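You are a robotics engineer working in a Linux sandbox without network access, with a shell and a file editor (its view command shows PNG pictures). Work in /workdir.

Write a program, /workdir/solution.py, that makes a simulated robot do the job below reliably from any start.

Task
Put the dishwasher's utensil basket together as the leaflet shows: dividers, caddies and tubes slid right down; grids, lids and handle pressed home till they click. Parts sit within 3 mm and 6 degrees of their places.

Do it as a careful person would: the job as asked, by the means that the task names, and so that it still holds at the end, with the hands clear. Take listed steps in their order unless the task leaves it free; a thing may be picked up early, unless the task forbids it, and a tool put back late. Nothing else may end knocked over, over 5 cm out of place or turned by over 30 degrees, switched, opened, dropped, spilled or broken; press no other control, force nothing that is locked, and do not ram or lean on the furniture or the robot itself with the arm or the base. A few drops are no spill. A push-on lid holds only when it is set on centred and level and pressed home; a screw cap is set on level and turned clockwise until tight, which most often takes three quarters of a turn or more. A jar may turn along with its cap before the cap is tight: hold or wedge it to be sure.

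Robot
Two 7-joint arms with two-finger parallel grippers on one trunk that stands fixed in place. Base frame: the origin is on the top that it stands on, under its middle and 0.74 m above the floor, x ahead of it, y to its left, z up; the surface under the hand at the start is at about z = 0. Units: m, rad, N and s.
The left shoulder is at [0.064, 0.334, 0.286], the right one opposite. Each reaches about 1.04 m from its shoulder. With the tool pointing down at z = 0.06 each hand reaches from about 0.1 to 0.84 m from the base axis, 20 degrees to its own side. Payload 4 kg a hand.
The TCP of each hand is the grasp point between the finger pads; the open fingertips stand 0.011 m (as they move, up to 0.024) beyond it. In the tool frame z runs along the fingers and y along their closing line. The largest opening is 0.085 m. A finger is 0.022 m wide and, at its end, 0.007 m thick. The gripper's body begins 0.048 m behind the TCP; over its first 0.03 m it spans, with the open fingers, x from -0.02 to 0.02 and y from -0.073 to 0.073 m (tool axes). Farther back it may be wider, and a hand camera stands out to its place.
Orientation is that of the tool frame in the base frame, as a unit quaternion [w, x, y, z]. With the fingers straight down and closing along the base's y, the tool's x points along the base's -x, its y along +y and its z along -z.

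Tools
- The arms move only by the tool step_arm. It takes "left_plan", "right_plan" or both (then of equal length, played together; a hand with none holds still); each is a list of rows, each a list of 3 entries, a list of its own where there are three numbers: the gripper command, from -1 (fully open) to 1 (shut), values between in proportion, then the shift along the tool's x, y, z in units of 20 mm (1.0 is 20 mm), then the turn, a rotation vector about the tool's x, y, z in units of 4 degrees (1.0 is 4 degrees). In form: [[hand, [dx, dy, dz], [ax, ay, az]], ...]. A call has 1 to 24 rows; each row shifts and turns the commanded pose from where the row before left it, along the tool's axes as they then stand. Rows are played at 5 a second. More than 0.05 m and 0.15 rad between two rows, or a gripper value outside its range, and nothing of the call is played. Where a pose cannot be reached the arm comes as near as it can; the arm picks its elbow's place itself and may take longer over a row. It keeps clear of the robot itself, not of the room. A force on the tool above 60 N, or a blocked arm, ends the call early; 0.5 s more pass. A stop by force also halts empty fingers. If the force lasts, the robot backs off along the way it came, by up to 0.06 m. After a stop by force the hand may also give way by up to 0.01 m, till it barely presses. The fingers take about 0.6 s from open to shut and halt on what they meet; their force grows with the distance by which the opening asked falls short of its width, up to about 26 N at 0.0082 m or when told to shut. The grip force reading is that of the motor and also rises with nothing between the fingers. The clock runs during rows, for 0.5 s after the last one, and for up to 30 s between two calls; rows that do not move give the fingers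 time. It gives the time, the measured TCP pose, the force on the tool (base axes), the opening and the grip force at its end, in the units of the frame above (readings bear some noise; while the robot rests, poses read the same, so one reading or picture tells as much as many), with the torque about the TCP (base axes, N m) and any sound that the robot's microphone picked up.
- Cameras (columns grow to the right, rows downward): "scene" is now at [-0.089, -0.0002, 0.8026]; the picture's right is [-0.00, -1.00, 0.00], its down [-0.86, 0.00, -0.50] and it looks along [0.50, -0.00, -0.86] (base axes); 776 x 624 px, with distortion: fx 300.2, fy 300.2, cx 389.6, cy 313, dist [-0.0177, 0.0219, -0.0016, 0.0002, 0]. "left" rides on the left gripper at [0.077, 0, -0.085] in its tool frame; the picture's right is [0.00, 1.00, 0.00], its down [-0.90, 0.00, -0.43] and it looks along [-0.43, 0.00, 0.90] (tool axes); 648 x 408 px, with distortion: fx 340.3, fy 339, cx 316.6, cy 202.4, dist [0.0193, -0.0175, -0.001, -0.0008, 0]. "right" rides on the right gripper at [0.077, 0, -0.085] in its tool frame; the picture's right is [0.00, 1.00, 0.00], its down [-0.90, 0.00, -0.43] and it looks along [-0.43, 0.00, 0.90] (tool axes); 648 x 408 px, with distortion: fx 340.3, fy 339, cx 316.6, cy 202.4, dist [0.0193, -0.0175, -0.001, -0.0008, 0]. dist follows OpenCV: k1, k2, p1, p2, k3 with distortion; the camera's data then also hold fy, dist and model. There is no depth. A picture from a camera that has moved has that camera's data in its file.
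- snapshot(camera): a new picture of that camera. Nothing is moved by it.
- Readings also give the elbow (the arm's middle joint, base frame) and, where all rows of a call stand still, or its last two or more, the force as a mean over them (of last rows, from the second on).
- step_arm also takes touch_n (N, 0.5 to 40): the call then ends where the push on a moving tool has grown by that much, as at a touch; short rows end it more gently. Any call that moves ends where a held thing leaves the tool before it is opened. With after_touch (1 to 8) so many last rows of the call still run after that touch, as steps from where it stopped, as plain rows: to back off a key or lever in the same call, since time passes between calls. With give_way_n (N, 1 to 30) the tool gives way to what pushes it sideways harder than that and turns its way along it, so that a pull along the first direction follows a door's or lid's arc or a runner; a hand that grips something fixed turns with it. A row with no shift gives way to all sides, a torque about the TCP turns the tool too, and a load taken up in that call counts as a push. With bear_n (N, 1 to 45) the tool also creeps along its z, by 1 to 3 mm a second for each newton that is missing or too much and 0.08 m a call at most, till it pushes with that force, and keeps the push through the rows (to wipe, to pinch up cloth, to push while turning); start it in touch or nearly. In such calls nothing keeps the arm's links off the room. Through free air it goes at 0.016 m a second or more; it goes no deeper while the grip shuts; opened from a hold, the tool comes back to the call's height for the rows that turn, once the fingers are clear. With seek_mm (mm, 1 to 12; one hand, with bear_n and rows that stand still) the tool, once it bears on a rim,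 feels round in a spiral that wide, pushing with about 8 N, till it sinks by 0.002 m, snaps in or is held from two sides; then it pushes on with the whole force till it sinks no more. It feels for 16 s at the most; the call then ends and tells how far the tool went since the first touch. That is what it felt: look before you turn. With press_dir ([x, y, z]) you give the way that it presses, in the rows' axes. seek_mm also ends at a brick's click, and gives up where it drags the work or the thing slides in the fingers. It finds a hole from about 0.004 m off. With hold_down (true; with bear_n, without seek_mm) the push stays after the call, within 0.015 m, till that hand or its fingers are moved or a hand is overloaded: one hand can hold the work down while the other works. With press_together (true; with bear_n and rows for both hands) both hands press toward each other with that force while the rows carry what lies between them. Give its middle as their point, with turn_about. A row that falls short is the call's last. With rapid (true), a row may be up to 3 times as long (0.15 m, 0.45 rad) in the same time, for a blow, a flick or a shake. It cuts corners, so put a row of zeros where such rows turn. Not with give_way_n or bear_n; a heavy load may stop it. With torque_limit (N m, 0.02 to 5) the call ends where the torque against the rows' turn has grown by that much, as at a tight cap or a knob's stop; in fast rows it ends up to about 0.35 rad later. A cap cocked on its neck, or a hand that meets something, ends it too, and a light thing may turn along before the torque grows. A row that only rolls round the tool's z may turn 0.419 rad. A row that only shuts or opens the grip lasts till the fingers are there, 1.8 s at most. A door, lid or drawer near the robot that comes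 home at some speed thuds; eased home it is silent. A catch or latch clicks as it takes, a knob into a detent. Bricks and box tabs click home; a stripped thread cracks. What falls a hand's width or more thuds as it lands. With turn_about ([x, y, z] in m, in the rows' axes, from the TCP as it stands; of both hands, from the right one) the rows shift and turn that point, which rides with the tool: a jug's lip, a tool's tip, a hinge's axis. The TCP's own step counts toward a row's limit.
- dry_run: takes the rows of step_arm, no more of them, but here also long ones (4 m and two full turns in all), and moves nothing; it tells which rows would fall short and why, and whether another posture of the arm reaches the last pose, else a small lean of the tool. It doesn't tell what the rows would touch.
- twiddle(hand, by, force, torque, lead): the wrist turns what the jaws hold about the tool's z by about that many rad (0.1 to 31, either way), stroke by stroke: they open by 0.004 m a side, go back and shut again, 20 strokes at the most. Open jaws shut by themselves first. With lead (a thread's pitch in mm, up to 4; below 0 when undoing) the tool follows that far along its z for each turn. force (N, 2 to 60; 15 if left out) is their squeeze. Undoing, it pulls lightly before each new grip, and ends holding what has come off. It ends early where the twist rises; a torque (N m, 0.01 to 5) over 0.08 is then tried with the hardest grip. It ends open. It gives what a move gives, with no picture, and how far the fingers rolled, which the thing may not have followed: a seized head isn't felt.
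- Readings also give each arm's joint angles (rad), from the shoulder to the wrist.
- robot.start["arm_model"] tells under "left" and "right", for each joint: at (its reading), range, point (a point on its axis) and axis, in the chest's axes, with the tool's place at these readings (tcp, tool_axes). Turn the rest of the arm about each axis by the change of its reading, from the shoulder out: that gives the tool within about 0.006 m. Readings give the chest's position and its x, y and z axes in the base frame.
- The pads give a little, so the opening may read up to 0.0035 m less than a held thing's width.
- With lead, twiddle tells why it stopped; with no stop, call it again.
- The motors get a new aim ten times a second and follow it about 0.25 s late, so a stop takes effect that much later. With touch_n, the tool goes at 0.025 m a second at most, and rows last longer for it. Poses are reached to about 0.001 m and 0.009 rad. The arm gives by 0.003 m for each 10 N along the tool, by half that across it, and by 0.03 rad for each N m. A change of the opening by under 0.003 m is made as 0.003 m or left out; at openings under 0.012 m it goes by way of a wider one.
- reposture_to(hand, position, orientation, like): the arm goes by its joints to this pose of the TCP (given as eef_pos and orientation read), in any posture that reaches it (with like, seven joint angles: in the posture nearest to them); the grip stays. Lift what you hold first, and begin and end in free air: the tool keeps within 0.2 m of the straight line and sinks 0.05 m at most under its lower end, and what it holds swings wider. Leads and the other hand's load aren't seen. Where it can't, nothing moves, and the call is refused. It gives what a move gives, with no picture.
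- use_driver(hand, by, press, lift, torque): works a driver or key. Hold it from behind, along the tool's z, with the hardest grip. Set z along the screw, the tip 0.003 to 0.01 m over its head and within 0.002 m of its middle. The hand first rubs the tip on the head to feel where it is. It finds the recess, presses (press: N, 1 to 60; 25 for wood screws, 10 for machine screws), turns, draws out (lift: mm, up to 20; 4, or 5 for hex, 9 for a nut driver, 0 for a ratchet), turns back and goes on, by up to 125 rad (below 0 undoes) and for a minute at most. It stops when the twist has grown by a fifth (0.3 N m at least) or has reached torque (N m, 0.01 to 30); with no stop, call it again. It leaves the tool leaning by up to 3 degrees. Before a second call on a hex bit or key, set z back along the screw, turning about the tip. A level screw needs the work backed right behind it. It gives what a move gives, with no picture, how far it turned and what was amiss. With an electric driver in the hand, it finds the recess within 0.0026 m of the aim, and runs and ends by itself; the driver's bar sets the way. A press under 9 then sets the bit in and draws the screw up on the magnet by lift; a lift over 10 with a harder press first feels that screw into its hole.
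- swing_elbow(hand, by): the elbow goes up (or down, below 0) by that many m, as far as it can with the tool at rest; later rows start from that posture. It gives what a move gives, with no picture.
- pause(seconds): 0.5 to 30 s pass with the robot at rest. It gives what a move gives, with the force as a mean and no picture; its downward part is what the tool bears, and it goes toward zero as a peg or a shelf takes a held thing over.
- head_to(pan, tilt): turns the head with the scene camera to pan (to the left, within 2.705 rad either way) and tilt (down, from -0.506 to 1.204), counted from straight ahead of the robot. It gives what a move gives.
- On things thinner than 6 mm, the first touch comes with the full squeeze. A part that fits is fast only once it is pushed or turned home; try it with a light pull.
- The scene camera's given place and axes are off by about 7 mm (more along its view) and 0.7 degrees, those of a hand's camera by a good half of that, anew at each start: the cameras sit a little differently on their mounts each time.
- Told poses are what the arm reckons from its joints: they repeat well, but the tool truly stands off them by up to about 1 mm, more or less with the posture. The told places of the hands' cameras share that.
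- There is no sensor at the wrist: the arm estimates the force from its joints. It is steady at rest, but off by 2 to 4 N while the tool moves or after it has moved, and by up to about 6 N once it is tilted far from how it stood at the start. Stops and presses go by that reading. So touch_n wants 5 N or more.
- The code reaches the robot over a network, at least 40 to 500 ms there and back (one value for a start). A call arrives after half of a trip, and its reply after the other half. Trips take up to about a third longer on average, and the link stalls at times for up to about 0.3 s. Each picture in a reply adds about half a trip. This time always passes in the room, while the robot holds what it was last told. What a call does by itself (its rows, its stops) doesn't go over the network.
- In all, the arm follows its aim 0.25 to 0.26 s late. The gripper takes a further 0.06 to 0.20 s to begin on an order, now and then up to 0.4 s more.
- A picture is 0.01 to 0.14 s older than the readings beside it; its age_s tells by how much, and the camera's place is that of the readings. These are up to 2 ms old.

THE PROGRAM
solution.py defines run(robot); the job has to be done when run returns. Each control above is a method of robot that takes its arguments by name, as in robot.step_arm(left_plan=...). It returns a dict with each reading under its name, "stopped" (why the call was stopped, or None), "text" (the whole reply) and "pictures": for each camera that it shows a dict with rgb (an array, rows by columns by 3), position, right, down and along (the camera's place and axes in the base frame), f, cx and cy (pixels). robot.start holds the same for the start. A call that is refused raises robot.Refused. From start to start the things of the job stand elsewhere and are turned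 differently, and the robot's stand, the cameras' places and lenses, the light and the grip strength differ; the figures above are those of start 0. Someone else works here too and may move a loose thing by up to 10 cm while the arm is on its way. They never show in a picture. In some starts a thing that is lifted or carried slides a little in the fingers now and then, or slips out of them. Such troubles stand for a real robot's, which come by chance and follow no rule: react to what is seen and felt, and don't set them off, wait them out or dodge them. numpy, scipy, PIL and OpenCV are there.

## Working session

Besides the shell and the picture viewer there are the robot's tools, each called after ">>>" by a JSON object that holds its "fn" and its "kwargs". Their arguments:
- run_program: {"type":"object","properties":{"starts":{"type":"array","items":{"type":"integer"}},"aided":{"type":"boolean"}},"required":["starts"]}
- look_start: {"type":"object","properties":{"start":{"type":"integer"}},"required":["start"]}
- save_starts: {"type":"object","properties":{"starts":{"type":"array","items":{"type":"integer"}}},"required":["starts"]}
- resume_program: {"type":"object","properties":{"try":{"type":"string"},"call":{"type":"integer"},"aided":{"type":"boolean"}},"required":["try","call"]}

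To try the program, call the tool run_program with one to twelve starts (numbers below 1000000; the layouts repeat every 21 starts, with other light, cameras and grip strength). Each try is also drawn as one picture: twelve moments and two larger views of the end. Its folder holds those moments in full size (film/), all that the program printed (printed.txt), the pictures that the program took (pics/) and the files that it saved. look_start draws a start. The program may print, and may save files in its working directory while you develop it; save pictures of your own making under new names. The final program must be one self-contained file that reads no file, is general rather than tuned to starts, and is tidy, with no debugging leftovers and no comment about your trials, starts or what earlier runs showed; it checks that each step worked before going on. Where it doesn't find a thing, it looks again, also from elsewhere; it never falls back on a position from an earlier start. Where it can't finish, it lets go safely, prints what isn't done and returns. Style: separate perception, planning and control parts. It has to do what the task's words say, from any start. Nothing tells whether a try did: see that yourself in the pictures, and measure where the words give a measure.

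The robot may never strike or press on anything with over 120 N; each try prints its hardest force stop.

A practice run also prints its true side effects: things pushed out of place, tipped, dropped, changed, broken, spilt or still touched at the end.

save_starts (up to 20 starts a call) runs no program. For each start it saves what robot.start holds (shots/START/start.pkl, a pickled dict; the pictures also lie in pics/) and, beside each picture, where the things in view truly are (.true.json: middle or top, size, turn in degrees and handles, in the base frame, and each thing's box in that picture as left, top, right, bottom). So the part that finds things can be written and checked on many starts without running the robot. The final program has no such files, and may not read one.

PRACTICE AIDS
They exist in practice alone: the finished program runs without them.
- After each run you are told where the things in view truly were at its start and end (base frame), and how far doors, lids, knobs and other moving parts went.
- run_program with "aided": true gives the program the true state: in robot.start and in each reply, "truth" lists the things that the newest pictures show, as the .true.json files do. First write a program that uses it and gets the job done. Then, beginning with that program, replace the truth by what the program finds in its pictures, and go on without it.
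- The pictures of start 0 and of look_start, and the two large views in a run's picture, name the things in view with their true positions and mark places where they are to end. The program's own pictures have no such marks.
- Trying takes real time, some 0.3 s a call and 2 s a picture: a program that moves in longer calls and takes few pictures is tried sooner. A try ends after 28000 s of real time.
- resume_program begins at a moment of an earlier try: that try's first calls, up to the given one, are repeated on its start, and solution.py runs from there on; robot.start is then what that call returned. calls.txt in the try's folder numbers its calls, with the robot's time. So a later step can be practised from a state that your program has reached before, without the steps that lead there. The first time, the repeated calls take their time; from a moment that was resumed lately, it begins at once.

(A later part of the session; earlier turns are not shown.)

```bash
cd /workdir; wc -l dev/src/*; ls dev dev/exp
```

```text
   122 dev/src/a_geometry.py
   241 dev/src/b_shapes.py
   325 dev/src/c_vision.py
   493 dev/src/d_finding.py
    74 dev/src/e_kinematics.py
   194 dev/src/f_world.py
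   210 dev/src/g_routes.py
   240 dev/src/h_ways.py
   199 dev/src/i_arm.py
   144 dev/src/j_scout.py
   319 dev/src/k_fitter.py
   170 dev/src/l_job.py
  2731 total
dev:
build.py
cal0.pkl
cal0.py
cal1.pkl
cal1.py
cal2.pkl
cal2.py
cfg.txt
clean_v4.py
col1.pkl
col1.py
col2.py
col3.py
col4.py
crop.py
data.py
dims.py
dv.py
e1.py
e2.py
ed.py
exp
f1.py
f2.py
f3.py
lg.sh
lib0.py
meas.py
mock.py
mont.py
ov0.py
sh.py
sm.py
sm.sh
src
src_v1
src_v2
src_v3
src_v3b
src_v4
t1.py
t2.py
t3.py
t4.py
t5.py
t6.py
t7.py
t8.py
t9.py
u1.py
u2.py
u3.py
u4.py
u5.py
u6.py
u7.py
v1.py
v2.py
v3.py
v4.py
w1.py
w2.py
w3.py
x1.py
x2.py
x3.py
x4.py
x5.py
x6.py
x7.py
x8.py

dev/exp:
drop1.py
inject.py
log.py
resume.py
x1.py
x2.py
x3.py
```

```bash
cd /workdir/dev; cat src/l_job.py
```

```text
from k_fitter import *  #DEV


# ======================================================================
# The job
# ======================================================================

PATIENCE = 16       # moves and tries that may go by without a part being seated


class GivenUp(Exception):
    pass


class Job:
    def __init__(self, robot):
        readings = dict(robot.start)
        self.arms = [Arm(robot, readings, name) for name in ("left", "right")]
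        self.world = World()
        self.space = Space(self.world, self.arms)
        self.planner = Planner(self.world, self.space)
        self.pilot = Pilot(self.space)
        self.scout = Scout(self.world, self.space, self.pilot)
        self.handler = Handler(self.world, self.space, self.pilot)
        self.fitter = Fitter(self.world, self.space, self.pilot, self.handler)
        self.doubtful_place = None      # where to look before going on
        self.searches, self.slides = 0, 0

    def run(self):
        try:
            self.scout.first_look()
            while self.world.next_seats():
                self.fill_one_seat()
        except (Trouble, GivenUp) as reason:
            print("Stopped:", reason)
        self.finish()

    def fill_one_seat(self):
        seats = self.world.next_seats()
        self.searches, self.planner.failed = 0, []
        for _ in range(PATIENCE):
            try:
                self.advance(self.world.next_seats())
            except Trouble as trouble:
                note("TROUBLE", trouble)  #LOG
                self.doubtful_place = trouble.place
                if isinstance(trouble, Slipped) and trouble.body is not self.world.basket:
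                    self.world.things.remove(trouble.body)
            if any(seat.part for seat in seats):
                return
        raise GivenUp(f"a {seats[0].shape.name} could not be put in")

    def advance(self, seats):
        """Does the next thing that is needed to fill one of the seats."""
        if self.doubtful_place is not None:
            place, self.doubtful_place = self.doubtful_place, None
            self.scout.look_around(place)
        holder = next((arm for arm in self.arms if arm.load), None)
        if holder:
            return self.pass_on(holder, seats)
        parts = self.world.loose(seats[0].shape)
        for seat, part in product(seats, parts):
            home = self.world.host(seat).pose @ seat.pose
            if self.world.lodges_in(seat, part) and not self.planner.failures_at(home):
                with self.remembering(home):
                    return self.press_home(seat, part)
        if self.world.missing(seats[0].shape) and (self.searches < 3 or not parts):
            return self.search(seats[0].shape)
        self.make_room()
        inside = [part for part in parts if self.lies_in_basket(part)]
        pick = self.planner.best_pick(inside or parts, seats)
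        if pick is None and inside:
            return self.tip_out(inside)
        if pick is None:
            self.planner.failed = []
            raise Trouble(f"no hand gets at the {parts[0].shape.name}", parts[0].middle)
        note_pick(pick)  #LOG
        with self.remembering(pick.part.pose @ pick.grip.pose):
            self.handler.pick(pick)
        return self.pass_on(pick.arm, seats)

    @contextmanager
    def remembering(self, pose):
        """Notes a failure against this pose, so that another way is tried next."""
        try:
            yield
        except Slipped:
            raise
        except Trouble:
            self.planner.failed.append(pose)
            raise

    def pass_on(self, arm, seats):
        """Takes the held part to a seat, or to where it can be gripped better."""
        part = arm.load
        placing = part.shape is seats[0].shape and self.planner.onward(arm, part, arm.grip, seats)
        note_placing(placing)  #LOG
        if not placing:
            self.lay_down(arm)
        elif placing.seat:
            with self.remembering(self.world.host(placing.seat).pose @ placing.goal @ arm.grip.pose):
                self.fitter.mount(arm, placing)
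        elif placing.taking:
            self.handler.hand_over(arm, placing)
        else:
            self.handler.set_down(arm, placing.goal)

    def lay_down(self, arm):
        placing = self.planner.laying(arm, arm.load, arm.grip)
        if placing is None:
            raise GivenUp(f"there is no room to lay the {arm.load.shape.name} down")
        self.handler.set_down(arm, placing.goal)
        self.doubtful_place = placing.goal[:3, 3]

    def press_home(self, seat, part):
        pick = cheapest(self.planner.picks(part, seating_grips(part.shape)))
        if pick is None:
            raise Trouble(f"no hand gets at the {part.shape.name} to press it home")
        self.fitter.press_home(pick)
        self.fitter.confirm(self.scout.views_of(part.middle), seat, part)

    def lies_in_basket(self, part):
        return box_distance(apply(inverse(self.world.basket.pose), part.middle[None]), BASKET.bounds[None])[0] < 0

    def search(self, shape):
        """Looks over the whole table for a part; if it isn't there, it may be hidden in the basket."""
        self.searches += 1
        if self.searches > 4:
            raise GivenUp(f"a {shape.name} is nowhere to be seen")
        if self.searches % 2 == 0 and shape in (DIVIDER, SPOON_GRID, FORK_GRID):
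            self.tip_out([])
        else:
            self.scout.search_table(0.3 + 0.04 * self.searches)

    def tip_out(self, parts):
        plan = self.planner.pouring()
        note("tip out", plan and (plan[0].arm.name, plan[1]))  #LOG
        if plan is None:
            raise GivenUp("the basket can't be tipped out")
        pick, spot, poses = plan
        with self.remembering(pick.part.pose @ pick.grip.pose):
            self.handler.tip_out(pick, poses)
        for part in parts:
            self.world.things.remove(part)
        self.world.loosen_dividers()
        self.scout.look_around((spot + self.world.basket.middle) / 2)

    def make_room(self):
        """Slides the basket aside if the parts that hang on it wouldn't fit where it stands."""
        goal = self.planner.basket_spot() if self.slides < 2 and len(self.world.assembly) == 1 else None
        pick = goal is not None and self.planner.basket_slide(goal)
        if pick:
            self.slides += 1
            note("slide basket", pick.arm.name, tw(self.world.basket.pose, goal))  #LOG
            self.handler.slide_basket(pick, goal)

    def finish(self):
        for arm in sorted(self.arms, key=lambda arm: not arm.load):
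            try:
                if arm.load:
                    self.lay_down(arm)
                self.pilot.make_way_for(self.space.other(arm))
            except (Trouble, GivenUp) as reason:
                print("While clearing the hands:", reason)
        left = [seat.shape.name for seat in self.world.seats if not seat.part]
        print("Not done: " + ", ".join(left) if left else "The basket is put together.")


def run(robot):
    Job(robot).run()
```

```bash
cd /workdir/dev; cat src/f_world.py src/g_routes.py
```

```text
from e_kinematics import *  #DEV


# ======================================================================
# Planning: what the leaflet asks for
# ======================================================================

HALF_TURN = turn(z=np.pi)


@dataclass(frozen=True)
class Handling:
    """How one kind of part is held and put in; lengths in its own frame."""
    width: float            # between the pads
    depth: float            # height of the fingertips
    mouth: float            # height above its seat at which it enters
    key: tuple              # the point that has to meet the mouth
    plate: bool = False     # goes into slots; held by its faces
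    railed: bool = False    # goes into a channel; only one way round
    clicks: bool = False

    @property
    def turns(self):
        return [np.eye(4)] if self.railed else [np.eye(4), HALF_TURN]


COVER = Handling(6 * MM, 12 * MM, 8 * MM, (0, 0, 0), clicks=True)
HANDLING = {
    DIVIDER: Handling(3 * MM, 64 * MM, 96 * MM, (0, 41.5 * MM, 0), plate=True),
    HANDLE: Handling(10 * MM, 126 * MM, 96 * MM, (0, 41.5 * MM, 0), plate=True, clicks=True),
    CADDY: Handling(56 * MM, 45 * MM, 56 * MM, (-30.7 * MM, 0, 6 * MM), railed=True),
    TUBE: Handling(24 * MM, 60 * MM, 56 * MM, (-17.7 * MM, 0, 6 * MM), railed=True),
    SPOON_GRID: COVER, FORK_GRID: COVER, LID: COVER,
}


@dataclass(eq=False)
class Seat:
    """A part's place in the basket or, if `on` is given, on the part in that seat."""
    shape: Shape
    pose: np.ndarray
    on: "Seat" = None
    part: Body = None


def leaflet_seats():
    """All seats, in the order of the leaflet's steps."""
    def pair(shape, x, y, z, mirrored=False, yaw=0.0):
        return [Seat(shape, shift(side * x * MM, y * MM, z * MM) @ turn(z=yaw + np.pi * (mirrored and side < 0)))
                for side in (1, -1)]

    caddies = pair(CADDY, 134.7, 0, 0, mirrored=True)
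    return [*pair(DIVIDER, 52, 0, 4), *pair(SPOON_GRID, 26, 0, 92), *pair(FORK_GRID, 78, 0, 92), *caddies,
            *(Seat(LID, shift(z=62 * MM), caddy) for caddy in caddies),
            *pair(TUBE, 52, -65.3, 0, yaw=-np.pi / 2), Seat(HANDLE, shift(z=4 * MM))]


class World:
    """What is known to stand on the table."""

    def __init__(self):
        self.seats = leaflet_seats()
        self.basket, self.things = None, []

    @property
    def assembly(self):
        return [self.basket, *(seat.part for seat in self.seats if seat.part in self.things)]

    def next_seats(self):
        """The empty seats of the first step that isn't done."""
        empty = [seat for seat in self.seats if not seat.part]
        return [seat for seat in empty if seat.shape is empty[0].shape]

    def loose(self, shape):
        return [body for body in self.things if body.shape is shape and body not in self.assembly]

    def missing(self, shape):
        wanted = {LEAFLET: 1, TRAY: 2}.get(shape) or sum(seat.shape is shape and not seat.part for seat in self.seats)
        return max(0, wanted - len(self.loose(shape)))

    def host(self, seat):
        return seat.on.part if seat.on else self.basket

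    def offset(self, seat, part):
        """How far the part's middle stands from its place in the seat, as a twist in the seat's frame."""
        middle = frame(part.shape.middle)
        relative = inverse(self.host(seat).pose @ seat.pose) @ part.pose
        return min((twist_between(middle, relative @ way @ middle) for way in HANDLING[part.shape].turns),
                   key=lambda twist: np.linalg.norm(twist[3:]))

    def is_home(self, seat, part):
        offset = self.offset(seat, part)
        return np.linalg.norm(offset[:2]) < 3 * MM and np.linalg.norm(offset[3:]) < 6 * DEG and offset[2] < 2.5 * MM

    def lodges_in(self, seat, part):
        """Whether the part seems to have entered the seat, however far."""
        offset = self.offset(seat, part)
        askew = np.arccos(np.clip(part.pose[2, 2], -1, 1)) if part.shape is TUBE else np.linalg.norm(offset[3:])
        entered = offset[2] < max(HANDLING[part.shape].mouth - 15 * MM, 12 * MM)
        return np.linalg.norm(offset[:2]) < 5 * MM and askew < 8 * DEG and entered

    def fill(self, seat, part):
        """Notes the part as seated; one that has no play becomes a piece of its host."""
        seat.part, host = part, self.host(seat)
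        if not HANDLING[seat.shape].railed:
            host.shape = host.shape.joined(seat.shape, seat.pose)
            self.things.remove(part)

    def loosen_dividers(self):
        """Counts the dividers as loose again, since only their weight holds them in."""
        self.basket.shape = BASKET
        for seat in self.seats:
            if seat.part and seat.shape is DIVIDER:
                self.things.append(Body(DIVIDER, self.basket.pose @ seat.pose))
                seat.part = None
            elif seat.part and not seat.on and not HANDLING[seat.shape].railed:
                self.basket.shape = self.basket.shape.joined(seat.shape, seat.pose)

    def put(self, body, pose):
        """Gives a body a new pose; what hangs on the basket goes along with that."""
        motion = pose @ inverse(body.pose)
        for each in self.assembly if body is self.basket else [body]:
            each.pose = motion @ each.pose


# ======================================================================
# Planning: grips
# ======================================================================

WIDEST = 85 * MM


@dataclass(eq=False)
class Grip:
    """A way to hold a thing, in the thing's frame."""
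    pose: np.ndarray        # of the tool
    width: float            # between the pads
    retreat: np.ndarray     # the shift that takes the open fingers well clear of the thing
    cost: float
    seating: bool = False   # whether the part can be put into its seat like this

    @property
    def opening(self):
        return min(self.width + 20 * MM, WIDEST)

    def backed(self, share=1.0):
        return frame(share * self.retreat) @ self.pose

    def slid_to(self, pose):
        """The grip after the thing has moved in the fingers."""
        distance, angle = gap_between(self.pose, pose)
        return replace(self, pose=pose, seating=self.seating and distance < 20 * MM and angle < 25 * DEG)


def seating_grips(shape):
    """Grips from above, upright first and then leaning about the closing line."""
    handling, grips = HANDLING[shape], []
    retreat = UP * (shape.bounds[1, 2] - handling.depth + 30 * MM)
    for lean, way in product(np.radians([0, 12, -12, 22, -22, 31, -31, 39, -39]), handling.turns):
        depth = handling.depth + (11 * MM * abs(np.sin(lean)) if handling is COVER else 0)
        pose = way @ shift(z=depth) @ turn(z=-np.pi / 2 * handling.plate) @ turn(y=lean) @ DOWN
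        grips.append(Grip(pose @ shift(z=-fingertip(handling.width)), handling.width, retreat,
                          abs(lean) / (12 * DEG), seating=True))
    return grips


def pinch_sites(shape):
    """Middle, closing line and width wherever two opposite faces fit between the pads."""
    for point, normal in zip(*box_faces(shape.hull, 20 * MM)):
        enter, leave = ray_spans(point, -normal[None], shape.hull)
        widths = leave[(enter < leave) & (leave > 2 * MM) & (leave < WIDEST - 1.5 * MM) & (normal.sum() > 0)]
        for width in np.unique(widths.astype(float).round(5)):
            if box_distance(point - normal[None] * (width + 0.2 * MM), shape.hull)[0] > 0:
                yield point - normal * width / 2, normal, width


def pinches(body, leans=(0, 20, -20, 40, -40)):
    """Grips on the body as it lies, leaning by these degrees from the steepest; the best first."""
    shape, down, grips = body.shape, -body.pose[2, :3], []
    for middle, closing, width in pinch_sites(shape):
        steepest = down - closing * (down @ closing)
        if np.linalg.norm(steepest) < 0.35:
            continue
        lever = np.linalg.norm(np.cross(middle - shape.middle, closing))
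        for lean, side, beyond in product(np.radians(leans), (1, -1), (12 * MM, 1.5 * MM)):
            ahead = rotation(closing * lean) @ unit(steepest)
            axes = np.column_stack([np.cross(side * closing, ahead), side * closing, ahead])
            pose = frame(middle, axes) @ shift(z=beyond - fingertip(width))
            if separation(pose, hand_boxes(width + 2 * MM), np.eye(4), shape.hull) > 0:
                depth = beyond + ((middle - corners_of(shape.bounds)) @ ahead).max()
                cost = (lever / (25 * MM) + np.arccos(np.clip(ahead @ down, -1, 1)) / (20 * DEG)
                        + 1.5 * (beyond < 5 * MM) + 1.5 * (width > WIDEST - 5 * MM))
                grips.append(Grip(pose, width, -ahead * (depth + 30 * MM), cost))
    return sorted(grips, key=lambda grip: grip.cost)
from f_world import *  #DEV


# ======================================================================
# Planning: keeping clear
# ======================================================================

CARRY_HEIGHT = 0.135


class Solid:
    """Boxes at a pose, and the room to leave around them."""

    def __init__(self, pose, boxes, margin=0.0):
        self.pose, self.boxes, self.margin = pose, np.reshape(boxes, (-1, 2, 3)), margin
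        middles = apply(pose, self.boxes.mean(1))
        halves = (self.boxes[:, 1] - self.boxes[:, 0]) / 2 @ np.abs(pose[:3, :3]).T
        self.low, self.high = (middles - halves).min(0), (middles + halves).max(0)

    def gap(self, other):
        return separation(self.pose, self.boxes, other.pose, other.boxes)

    def meets(self, other, extra=0.0):
        margin = self.margin + other.margin + extra
        return max((self.low - other.high).max(), (other.low - self.high).max()) < margin and self.gap(other) < margin


def clear(solids, obstacles, extra=0.0):
    return not any(solid.meets(obstacle, extra) for solid in solids for obstacle in obstacles)


TABLE = Solid(np.eye(4), block(2000, 2000, (-50, 0)), 1 * MM)
MAST = Solid(np.eye(4), block((-130, 70), 45, (0, 850)), 8 * MM)
UNSURVEYED = [Solid(np.eye(4), block(2000, 2000, (0, 170))), Solid(np.eye(4), block((630, 2000), 2000, (0, 270)))]


def hand_solids(arm, tool, opening=None):
    """The hand and what it holds; with an opening given, the empty hand."""
    solids = [Solid(tool, hand_boxes(arm.opening if opening is None else opening))]
    if arm.load and opening is None:
        solids.append(Solid(tool @ arm.held, arm.load.shape.bounds))
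    return solids


def arm_solids(arm, joints, opening=None, margin=0.0):
    solids = [Solid(*link) for link in arm.kinematics.links(joints)]
    solids += hand_solids(arm, arm.kinematics.forward(joints)[0], opening)
    for solid in solids:
        solid.margin = margin
    return solids


def base_solid(arm):
    return Solid(frame(arm.kinematics.shoulder * (1, 1, 0)), block(46, 46, (0, 335)), 10 * MM)


def park_pose(arm):
    side = np.sign(arm.kinematics.shoulder[1])
    return shift(0.27, 0.6 * side, 0.31) @ turn(z=-side * 130 * DEG) @ DOWN


def look_pose(arm, target, azimuth, elevation, distance):
    """The tool's pose that has its camera look at the target from this direction, past the fingers."""
    eye = target + distance * rotation((0, 0, azimuth)) @ rotation((0, -elevation, 0))[:, 0]
    return frame(eye) @ turn(z=azimuth + np.pi) @ turn(y=elevation - 70 * DEG) @ DOWN @ frame(-arm.camera[:3, 3])


def swing_legs(kinematics, start, end):
    """A swing cut into legs in which the tool keeps near the straight line."""
    places = np.array([kinematics.forward(joints)[0][:3, 3] for joints in np.linspace(start, end, 9)])
    straying = np.linalg.norm(places - np.linspace(places[0], places[-1], 9), axis=1).max()
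    if straying < 0.18 and places[:, 2].min() > places[[0, -1], 2].min() - 0.04:
        return [end]
    return swing_legs(kinematics, start, (start + end) / 2) + swing_legs(kinematics, (start + end) / 2, end)


class Space:
    """Where the arms can be and go."""

    def __init__(self, world, arms):
        self.world, self.arms = world, arms
        self.unknown = UNSURVEYED
        self.random = np.random.default_rng(0)

    def other(self, arm):
        return next(other for other in self.arms if other is not arm)

    def thing_solids(self, without=()):
        held = [arm.load for arm in self.arms]
        solids = [Solid(body.pose, body.shape.hull, 2.5 * MM) for body in self.world.things
                  if body not in without and body not in held]
        for leaflet in self.world.loose(LEAFLET):
            behind = frame(leaflet.pose[:3, 3]) @ turn(z=heading(leaflet.pose))
            solids += [Solid(leaflet.pose, block((0, 60), 210, (0, 297)), 6 * MM),
                       Solid(behind, block((190, 900), 2000, (0, 2000)))]
        return solids

    def obstacles(self, arm, without=(), parked=False):
        """All that the arm has to keep clear of; the other arm where it is, or parked."""
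        other = self.other(arm)
        joints = other.kinematics.solve(park_pose(other)) if parked else other.joints
        return [TABLE, MAST, base_solid(other), *arm_solids(other, joints, margin=25 * MM),
                *self.unknown, *self.thing_solids(without)]

    @staticmethod
    def stands_clear(arm, joints, obstacles, opening=None, extra=0.0):
        solids = arm_solids(arm, joints, opening)
        return clear(solids, obstacles, extra) and clear(solids[2:], [base_solid(arm), solids[0]], extra)

    def reachable(self, arm, pose, obstacles):
        joints = arm.kinematics.solve(pose)
        return joints is not None and self.stands_clear(arm, joints, obstacles, extra=8 * MM)

    def effort(self, arm, poses, obstacles, opening=None):
        """How awkward it is for the arm to go through these poses; infinite if it can't."""
        joints, worst = None, 0.0
        for pose in poses:
            joints = arm.kinematics.solve(pose, joints)
            if joints is None or not self.stands_clear(arm, joints, obstacles, opening):
                return np.inf
            tightness = 10 * max(0.0, 0.15 - arm.kinematics.room(joints)) + 4 * max(0.0, 0.9 - abs(joints[3]))
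            worst = max(worst, tightness + 3 * abs(joints[2]))
        return worst

    @staticmethod
    def raised(arm, pose, near=None):
        """The pose moved up till the hand and its load are at carrying height, or as far as it reaches."""
        for rise in np.arange(CARRY_HEIGHT - min(solid.low[2] for solid in hand_solids(arm, pose)), 1 * MM, -10 * MM):
            if arm.kinematics.solve(shift(z=rise) @ pose, near) is not None:
                return shift(z=rise) @ pose
        return pose

    def goes_straight(self, arm, goal):
        obstacles = self.obstacles(arm)
        postures = [arm.kinematics.solve(blend(arm.aim, goal, share), arm.joints) for share in (0.25, 0.5, 0.75, 1)]
        return all(joints is not None and self.stands_clear(arm, joints, obstacles) for joints in postures)

    def route(self, arm, goal):
        """Postures to swing through, the last of them at the goal; None if no way is found."""
        start, end = arm.joints, arm.kinematics.solve(goal)
        obstacles = [copy(obstacle) for obstacle in self.obstacles(arm)]
        for solid, obstacle in product(arm_solids(arm, start), obstacles):
            if solid.meets(obstacle):
                obstacle.margin = solid.gap(obstacle)

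        def is_free(joints):
            way_gone = min(np.abs(joints - start).max(), np.abs(joints - end).max())
            return self.stands_clear(arm, joints, obstacles, extra=min(40 * MM * way_gone - 2 * MM, 10 * MM))

        def joins(first, second):
            count = 2 + int(np.abs(second - first).max() / 0.04)
            return all(map(is_free, self.random.permutation(np.linspace(first, second, count))))

        if end is None or not is_free(end):
            return None
        path = [start, end] if joins(start, end) else self.detour(arm, start, end, is_free, joins)
        return path and [leg for ends in zip(path, path[1:]) for leg in swing_legs(arm.kinematics, *ends)]

    def detour(self, arm, start, end, is_free, joins, count=300):
        """Grows paths from both ends through postures near the direct swing, till they meet."""
        noise = self.random.normal(0, (0.5, 0.3, 0.15, 0.4, 0.3, 0.4, 0.5), (count, 7))
        shares = self.random.uniform(0, 1, (count, 1))
        trees = [[start]], [[end]]
        for via in start + shares * (end - start) + noise * np.linspace(0.2, 1.6, count)[:, None]:
            if arm.kinematics.room(via) < 0.04 or not is_free(via):
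                continue
            nearest = [[tree[0], *sorted(tree[1:], key=lambda path: np.abs(path[-1] - via).max())[:2]] for tree in trees]
            paths = [next(([*path, via] for path in tried if joins(path[-1], via)), None) for tried in nearest]
            if all(paths):
                return paths[0] + paths[1][-2::-1]
            for tree, path in zip(trees, paths):
                tree += [path] if path else []
        return None

    def viewpoint(self, arm, target, azimuth, elevation, distance):
        """A pose from which the arm's camera sees the target from about this direction, or None."""
        obstacles = self.obstacles(arm)
        changes = sorted(product((0, 15, -15, 30, -30, 45, -45), (0, 10, -10, 20)), key=lambda change: np.hypot(*change))
        poses = (look_pose(arm, target, azimuth + aside * DEG, elevation + higher * DEG, distance) for aside, higher in changes)
        return next((pose for pose in poses if self.reachable(arm, pose, obstacles)), None)

    def watch_poses(self, arm, points, lowest):
        """Poses from which this arm's camera sees the points while the other hand works down to `lowest`."""
        worker = self.other(arm)
        blockers = [*self.thing_solids(), Solid(worker.pose, hand_boxes(worker.opening))]
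        closing, options = np.arctan2(*worker.pose[1::-1, 1]), []
        for turned, elevation, distance in product(np.radians(range(0, 360, 15)), (32, 42), (0.3, 0.37)):
            pose = look_pose(arm, points.mean(0), closing + turned, elevation * DEG, distance)
            eye = (pose @ arm.camera)[:3, 3]
            hidden = np.any([hidden_by(solid.boxes, apply(inverse(solid.pose), eye),
                                       apply(inverse(solid.pose), points), 1 * MM) for solid in blockers], axis=0)
            own_side = unit(eye - points.mean(0)) @ unit(arm.kinematics.shoulder - worker.kinematics.shoulder)
            cost = hidden.mean() + 0.4 * np.sin(turned) ** 2 - 0.15 * own_side + elevation / 200 + distance
            if hidden.mean() < 0.7:
                options.append((cost, pose))
        obstacles = self.obstacles(arm)
        for share in (0.5, 1):
            joints = worker.kinematics.solve(blend(worker.pose, lowest, share), worker.joints)
            obstacles += [] if joints is None else arm_solids(worker, joints, margin=25 * MM)
        return (pose for _, pose in sorted(options, key=lambda option: option[0]) if self.reachable(arm, pose, obstacles))

    def open_spots(self, without):
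        """Places on the bare table before the robot, those with most room around them first."""
        spots = lattice_of(0.03, 0.15, 0.3, 0) + (0.3, 0, 0)
        others = [*self.thing_solids(without), MAST, *map(base_solid, self.arms),
                  Solid(self.world.basket.pose, block(165, (-80, 50), (0, 100)))]
        room = np.min([box_distance(apply(inverse(solid.pose), spots + UP * height), solid.boxes)
                       for solid in others for height in (3 * MM, 40 * MM)], axis=0)
        merits = np.minimum(room, 0.1) - 0.25 * np.linalg.norm(spots - (0.3, 0.03, 0), axis=1)
        return spots[np.argsort(-merits)[:4]]
```

```bash
cd /workdir/dev; cat src/h_ways.py src/i_arm.py
```

```text
from g_routes import *  #DEV


# ======================================================================
# Planning: how a part gets to its seat
# ======================================================================

MEETING_PLACE = np.array([0.36, 0.0, 0.27])
POURING_ANGLE = 130 * DEG


@dataclass
class Pick:
    arm: object
    part: Body
    grip: Grip
    cost: float


@dataclass
class Placing:
    """Where a held part goes next: into a seat, into the other hand or, with neither, onto the table."""
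    goal: np.ndarray        # in the frame of the seat's host, or else in the base frame
    cost: float
    seat: Seat = None
    taking: Grip = None


def cheapest(options):
    return min((option for option in options if option and option.cost < np.inf),
               key=lambda option: option.cost, default=None)


def approach(pose, grip):
    """Poses of the tool on its way off a thing at this pose, with the grip opened."""
    away = unit(pose[:3, :3] @ grip.retreat)
    poses = [frame(away * distance) @ pose @ grip.pose for distance in (0 if grip.seating else 3.5 * MM, 0.03, 0.07)]
    return [*poses, shift(z=0.06) @ poses[-1]]


class Planner:
    def __init__(self, world, space):
        self.world, self.space = world, space
        self.failed = []        # poses of the tool at which something went wrong

    def failures_at(self, tool):
        gaps = [gap_between(tool, pose) for pose in self.failed]
        return sum(distance < 8 * MM and angle < 8 * DEG for distance, angle in gaps)

    def picks(self, part, grips):
        """The ways to take hold of the part with these grips."""
        itself = [Solid(part.pose, part.shape.hull, 0.3 * MM)]
        around = [TABLE, *self.space.thing_solids([part])]
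        obstacles = {arm: self.space.obstacles(arm, [part], parked=True) + itself for arm in self.space.arms}
        for grip in grips:
            poses = approach(part.pose, grip)
            if not clear([Solid(poses[0], finger_boxes(grip.width))], around):
                continue
            ways = []
            for arm in self.space.arms:
                across = 1.5 * (part.middle[1] * arm.kinematics.shoulder[1] < -0.03)
                effort = self.space.effort(arm, poses, obstacles[arm], grip.opening)
                ways += [Pick(arm, part, grip, grip.cost + across + effort)] if effort < np.inf else []
            yield from sorted(ways, key=lambda way: way.cost)

    def direct_pick(self, part, seats):
        """The best way to take the part straight to one of the seats, or None."""
        ways = []
        for pick in self.picks(part, seating_grips(part.shape)):
            if not ways or pick.cost < cheapest(ways).cost:
                seating = self.seating(pick.arm, part, pick.grip, seats)
                setbacks = 3 * self.failures_at(part.pose @ pick.grip.pose)
                ways += [replace(pick, cost=pick.cost + seating.cost + setbacks)] if seating else []
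        return cheapest(ways)

    def best_pick(self, parts, seats):
        """A pick that leads to a seat, at once or by a second grip; failing that, one that moves a part."""
        direct, fallback = cheapest(self.direct_pick(part, seats) for part in parts), None
        if direct:
            return direct
        for part in sorted(parts, key=is_upright):
            grips = [grip for grip in pinches(part) if not self.failures_at(part.pose @ grip.pose)]
            fallback = fallback or next(self.picks(part, grips), None)
            useful = (grip for grip in grips if self.stands_up(part, grip) or any(self.takings(part, grip)))
            for pick in islice(self.picks(part, useful), 30):
                if self.onward(pick.arm, part, pick.grip, seats):
                    return pick
        return fallback

    def onward(self, arm, part, grip, seats):
        """What brings a part that is held like this nearer to a seat, or None."""
        return (self.seating(arm, part, grip, seats) or self.stopover(arm, part, grip, seats)
                or self.handover(arm, part, grip, seats))

    def seating(self, arm, part, grip, seats):
        if not grip.seating:
            return None
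        obstacles, ways = self.space.obstacles(arm, [part], parked=True), []
        loose = self.space.thing_solids([part, *self.world.assembly])
        for seat, way in product(seats, HANDLING[part.shape].turns):
            goal = seat.pose @ way
            pose = self.world.host(seat).pose @ goal
            if not clear([Solid(pose, part.shape.bounds + [0 * UP, UP])], loose, -4 * MM):
                continue
            effort = self.space.effort(arm, approach(pose, grip), obstacles, grip.width + 10 * MM)
            camera_outward = part.shape is LID and (goal @ grip.pose)[0, 0] > 0
            failures = self.failures_at(pose @ grip.pose)
            ways += [Placing(goal, effort + 2 * camera_outward + 3 * failures, seat)] if failures < 2 else []
        return cheapest(ways)

    @staticmethod
    def stands_up(part, grip):
        """Whether the part can be stood on the table from this grip."""
        return not HANDLING[part.shape].plate and Solid(grip.pose, hand_boxes(grip.opening)).low[2] > 1 * MM

    def stopover(self, arm, part, grip, seats):
        """Where to stand the part so that it can be taken straight to a seat from there, or None."""
        if not self.stands_up(part, grip):
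            return None
        obstacles, start = self.space.obstacles(arm, [part], parked=True), part.pose
        for spot in self.space.open_spots([part]):
            ways = []
            for yaw in range(0, 360, 45):
                part.pose = goal = frame(spot) @ turn(z=yaw * DEG)
                effort = self.space.effort(arm, approach(goal, grip), obstacles, grip.opening)
                if effort < np.inf and clear([Solid(goal, part.shape.bounds)], self.space.thing_solids([part]), 8 * MM):
                    pick = self.direct_pick(part, seats)
                    ways += [Placing(goal, effort + pick.cost)] if pick else []
            part.pose = start
            if ways:
                return cheapest(ways)
        return None

    @staticmethod
    def takings(part, grip):
        """The seating grips that a second hand can take while the first one has this grip."""
        first = [Solid(grip.backed(share), hand_boxes(opening))
                 for share, opening in ((0, grip.width), (0, grip.opening), (0.5, grip.opening))]
        return (taking for taking in seating_grips(part.shape)[:10]
                if clear([Solid(taking.backed(share), hand_boxes(taking.opening)) for share in (0, 0.5)], first, 8 * MM))

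    def handover(self, arm, part, grip, seats):
        """Where in the air the other hand can take the part over and go on to a seat, or None."""
        taker = self.space.other(arm)
        takings = (taking for taking in self.takings(part, grip) if self.seating(taker, part, taking, seats))
        obstacles = {each: self.space.obstacles(each, [part], parked=True) for each in (arm, taker)}
        across = unit(taker.kinematics.shoulder - arm.kinematics.shoulder)
        ways = []
        for taking, axes in product(islice(takings, 2), Rotation.random(1500, 0).as_matrix()):
            giving_way, taking_way = axes @ grip.pose[:3, 2], axes @ taking.pose[:3, 2]
            if max(giving_way[2], taking_way[2]) > 0.15 or unit(giving_way - taking_way) @ across < 0.75:
                continue
            goal = frame(MEETING_PLACE, axes) @ frame(-part.shape.middle)
            paths = {arm: [goal @ grip.backed(share) for share in (0, 2)],
                     taker: [goal @ taking.backed(share) for share in (0, 1, 2)]}
            effort = sum(self.space.effort(each, paths[each], obstacles[each], WIDEST) for each in paths)
            if effort < np.inf:
                giving, coming = (arm_solids(each, each.kinematics.solve(paths[each][0]), WIDEST) for each in paths)
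                if clear(giving[:2], coming, 40 * MM) and clear(coming[:2], giving, 40 * MM):
                    ways.append(Placing(goal, taking.cost + effort + giving_way[2] + taking_way[2], taking=taking))
        return cheapest(ways)

    def laying(self, arm, part, grip):
        """Where to lay the held part down in the open, as flat as the hand allows; or None."""
        obstacles = self.space.obstacles(arm, [part], parked=True)
        roll = 50 * DEG * (HANDLING[part.shape].plate and grip.width < 20 * MM)
        tilt = frame(axes=(turn(x=roll) @ DOWN @ inverse(grip.pose))[:3, :3])
        rest = resting(part.shape, np.eye(4) if self.stands_up(part, grip) and grip.seating else tilt)
        rest = shift(z=max(0.0, -Solid(rest @ grip.pose, hand_boxes(grip.width)).low[2])) @ rest
        for spot in self.space.open_spots([part]):
            goals = [frame(spot) @ turn(z=yaw * DEG) @ rest for yaw in range(0, 360, 30)]
            way = cheapest(Placing(goal, self.space.effort(arm, approach(goal, grip), obstacles, grip.opening))
                           for goal in goals
                           if clear([Solid(goal, part.shape.bounds)], self.space.thing_solids([part])))
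            if way:
                return way
        return None

    def basket_spot(self):
        """The nearest pose of the basket with room for the parts that hang on it; None if it has that."""
        basket = self.world.basket
        others = self.space.thing_solids(self.world.assembly)
        needs = [(np.eye(4), BASKET.bounds)]
        for seat in self.world.seats:
            if HANDLING[seat.shape].railed:
                grip = seating_grips(seat.shape)[0]
                needs += [(seat.pose, seat.shape.bounds), (seat.pose @ grip.pose, hand_boxes(grip.opening))]

        def is_roomy(pose, extra):
            return clear((Solid(pose @ place, boxes) for place, boxes in needs), others, extra)

        if is_roomy(basket.pose, 1.5 * MM):
            return None
        moves = [(*offset[:2], yaw * DEG) for offset in lattice_of(5 * MM, 0.09, 0.09, 0) for yaw in (0, 8, -8, 16, -16)]
        moves.sort(key=lambda move: np.hypot(*move[:2]) + 0.12 * abs(move[2]))
        for extra, (x, y, yaw) in product((7 * MM, 2 * MM), moves):
            pose = shift(x, y) @ basket.pose @ turn(z=yaw)
            if is_roomy(pose, extra):
                return pose
        return None

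    def basket_slide(self, goal):
        """A pick with which the basket can be slid to the goal, or None."""
        basket = self.world.basket
        for pick in self.picks(basket, [grip for grip in pinches(basket, leans=[0]) if abs(grip.pose[1, 1]) > 0.9]):
            obstacles = self.space.obstacles(pick.arm, self.world.assembly, parked=True)
            if self.space.effort(pick.arm, approach(goal, pick.grip), obstacles, pick.grip.opening) < 1:
                return pick
        return None

    def pouring(self):
        """A pick of the basket, a spot on the table and the basket's poses that tip it out there; or None."""
        basket = self.world.basket
        grips = [grip for grip in pinches(basket, leans=(50, -50))
                 if abs(grip.pose[1, 1]) > 0.9 and not self.failures_at(basket.pose @ grip.pose)]
        dividers = sum(seat.pose[0, 3] for seat in self.world.seats if seat.part and seat.shape is DIVIDER)
        grips.sort(key=lambda grip: grip.cost + 2 * (dividers * grip.pose[0, 2] > 0))
        others = self.space.thing_solids(self.world.assembly)
        for pick in islice(self.picks(basket, grips), 16):
            obstacles = self.space.obstacles(pick.arm, self.world.assembly, parked=True)
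            for spot in self.space.open_spots([]):
                ways = []
                for yaw in range(0, 360, 20):
                    poses = pouring_poses(frame(spot) @ turn(z=yaw * DEG), np.sign(pick.grip.pose[0, 2]))
                    if clear((Solid(pose, basket.shape.bounds) for pose in poses), [*others, MAST], 10 * MM):
                        tools = [pose @ pick.grip.pose for pose in poses]
                        ways.append(Placing(poses, self.space.effort(pick.arm, tools, obstacles, pick.grip.width)))
                if cheapest(ways):
                    return pick, spot, cheapest(ways).goal
        return None


def pouring_poses(spot, end):
    """Poses that tip the basket over its end (1 or -1) along the spot's x, and then draw it off."""
    lip, poses = np.array([end * BASKET.bounds[1, 0], 0, BASKET.bounds[1, 2]]), []
    for angle in np.linspace(0, POURING_ANGLE, 11):
        tipped = turn(y=angle) @ turn(z=np.pi * (end < 0)) @ frame(-lip)
        height = np.interp(angle, (0, np.pi / 2), (CARRY_HEIGHT, 25 * MM))
        poses.append(spot @ shift(-55 * MM, 0, height - Solid(tipped, BASKET.bounds).low[2]) @ tipped)
    return [*poses, spot @ shift(-30 * MM, 0, 70 * MM) @ inverse(spot) @ poses[-1]]
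from h_ways import *  #DEV


# ======================================================================
# Control: one arm
# ======================================================================

TOUCH = 8.0


class Trouble(Exception):
    """A step didn't work at this place; the job looks there and tries anew."""

    def __init__(self, text, place=None):
        super().__init__(text)
        self.place = place


class Arm:
    def __init__(self, robot, readings, name):
        self.robot, self.readings, self.name = robot, readings, name
        chest = frame(readings["chest position"], np.transpose(readings["chest axes"]))
        self.kinematics = Kinematics(readings["arm_model"][name], chest)
        self.load, self.grip = None, None       # the body in the fingers, and how it is held
        self.command, self.clicked = -1.0, False
        self.mount, self.camera = np.eye(4), np.eye(4)
        told = self.picture().told
        self.aim, self.camera = self.pose, inverse(self.pose) @ told

    def read(self, key):
        return np.array(self.readings[f"{self.name}_{key}"])

    @property
    def pose(self):
        return frame(self.read("eef_pos"), Rotation.from_quat(np.roll(self.read("orientation"), -1)).as_matrix())

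    @property
    def joints(self):
        return self.read("joint angles")

    @property
    def opening(self):
        return float(self.read("opening"))

    @property
    def held(self):
        """The load's pose in the tool frame."""
        return inverse(self.grip.pose)

    def has_between_pads(self, width):
        return max(0.4 * width, width - 6 * MM) < self.opening < width + 3 * MM

    def call(self, control, **arguments):
        """Runs one of the robot's controls; tells why it stopped short, or None."""
        reply = getattr(self.robot, control)(**arguments)
        self.readings.update(reply)
        self.clicked |= any(sound in str(reply.get("heard")) for sound in ("snap", "click"))
        note_reply(self, control, arguments, reply)  #LOG
        if reply["stopped"]:
            self.aim = self.pose
        if self.load:
            self.load.pose = self.pose @ self.held
            if self.opening < self.grip.width and not self.has_between_pads(self.grip.width):
                lost, self.load = self.load, None
                raise Slipped(lost)
        return reply["stopped"]

    def play(self, rows, **options):
        return self.call("step_arm", **{f"{self.name}_plan": rows}, **options)

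    def move(self, *goals, stride=25 * MM, **options):
        """Goes straight from goal to goal; tells why it stopped short, or None."""
        poses = [self.aim]
        for goal in goals:
            start = poses[-1]
            distance, angle = gap_between(start, goal)
            count = int(max(distance, angle * 0.2) / stride - 1e-6) + 1
            poses += [blend(start, goal, (k + 1) / count) for k in range(count)]
        steps = [inverse(before) @ after for before, after in zip(poses, poses[1:])]
        rows = [[self.command, (step[:3, 3] / 0.02).tolist(), (rotation_vector(step) / (4 * DEG)).tolist()]
                for step in steps]
        for first in range(0, len(rows), 24):
            self.aim = poses[min(first + 24, len(rows))]
            stopped = self.play(rows[first:first + 24], **options)
            if stopped:
                return stopped
        return None

    def feel(self, *goals, stride=5 * MM, touch=TOUCH):
        """Like move, but slowly and only up to a touch."""
        return self.move(*goals, stride=stride, touch_n=touch)

    def rise(self, height, **options):
        return self.move(shift(z=height) @ self.aim, **options)

    def swing(self, joints, goal):
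        """Goes by the joints to the goal; tells why it stopped short, or None."""
        orientation = np.roll(Rotation.from_matrix(goal[:3, :3]).as_quat(), 1)
        start, self.aim = self.aim, goal
        try:
            return self.call("reposture_to", hand=self.name, position=goal[:3, 3].tolist(),
                             orientation=orientation.tolist(), like=joints.tolist())
        except self.robot.Refused as refusal:
            note("refused", refusal)  #LOG
            self.aim = start
            return str(refusal)

    def set_fingers(self, opening):
        command = float(np.clip(1 - 2 * opening / WIDEST, -1, 1))
        if command != self.command:
            self.command = command
            self.play([[command, [0, 0, 0], [0, 0, 0]]] * 3)

    def press(self, limit):
        """Pushes down, from a touch, till a click or that force; then eases off again."""
        start, depth = self.aim, 0.0
        while not self.clicked and abs(self.read("ft_force")[2]) < limit and depth < 24 * MM:
            depth += 2 * MM
            self.rise(-2 * MM, stride=1 * MM)
        self.move(shift(z=2 * MM) @ start, stride=4 * MM)

    def picture(self):
        self.call("pause", seconds=0.5)
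        reply = self.robot.snapshot(camera=self.name)
        view = View(reply["pictures"][self.name], self.mount)
        view.tool = view.told @ inverse(self.camera)
        note_picture(self, reply, view)  #LOG
        return view


class Slipped(Trouble):
    def __init__(self, body):
        super().__init__(f"the {body.shape.name} slipped out of the fingers", body.middle * (1, 1, 0))
        self.body = body


# ======================================================================
# Control: getting about
# ======================================================================

class Pilot:
    def __init__(self, space):
        self.space = space

    def travel(self, arm, goal):
        """Takes the hand up, across and down to the goal."""
        distance, angle = gap_between(arm.aim, goal)
        if not (distance < 0.05 and angle < 0.25 and self.space.goes_straight(arm, goal)):
            self.swing_to(arm, self.space.raised(arm, goal))
        for _ in range(2):
            if np.allclose(arm.aim, goal) or not arm.feel(goal, touch=10.0):
                break
        distance, angle = gap_between(arm.pose, goal)
        if distance > 5 * MM or angle > 3 * DEG:
            arm.rise(20 * MM)
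            raise Trouble(f"the {arm.name} hand was held up on its way", goal[:3, 3])

    def swing_to(self, arm, goal):
        lifted = self.space.raised(arm, arm.aim, arm.joints)
        if lifted is not arm.aim:
            arm.move(lifted)
        for pieces in (1, 2, 5):
            route = self.space.route(arm, goal)
            note_route(arm, route)  #LOG
            if route is None:
                break
            route = [joints for ends in zip([arm.joints, *route], route) for joints in np.linspace(*ends, pieces + 1)[1:]]
            poses = [*(arm.kinematics.forward(joints)[0] for joints in route[:-1]), goal]
            if not any(map(arm.swing, route, poses)):
                return
        raise Trouble(f"the {arm.name} arm finds no way to its goal")

    def park(self, arm):
        if gap_between(arm.aim, park_pose(arm))[0] > 0.01:
            self.travel(arm, park_pose(arm))

    def make_way_for(self, arm):
        """Parks the other arm; if this one hems that in, this one first."""
        other = self.space.other(arm)
        try:
            self.park(other)
        except Slipped:
            raise
        except Trouble:
            self.park(arm)
            self.park(other)

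    def picture(self, arm):
        """A picture from where the hand is, with the robot's own parts marked as hiding."""
        view, other = arm.picture(), self.space.other(arm)
        view.blinds = [(view.tool, finger_boxes(arm.opening)), (other.pose, hand_boxes(other.opening))]
        for each in self.space.arms:
            base = base_solid(each)
            view.blinds += [*each.kinematics.links(each.joints), (base.pose, base.boxes)]
        return view

    def picture_from(self, arm, pose):
        self.travel(arm, pose)
        return self.picture(arm)
```

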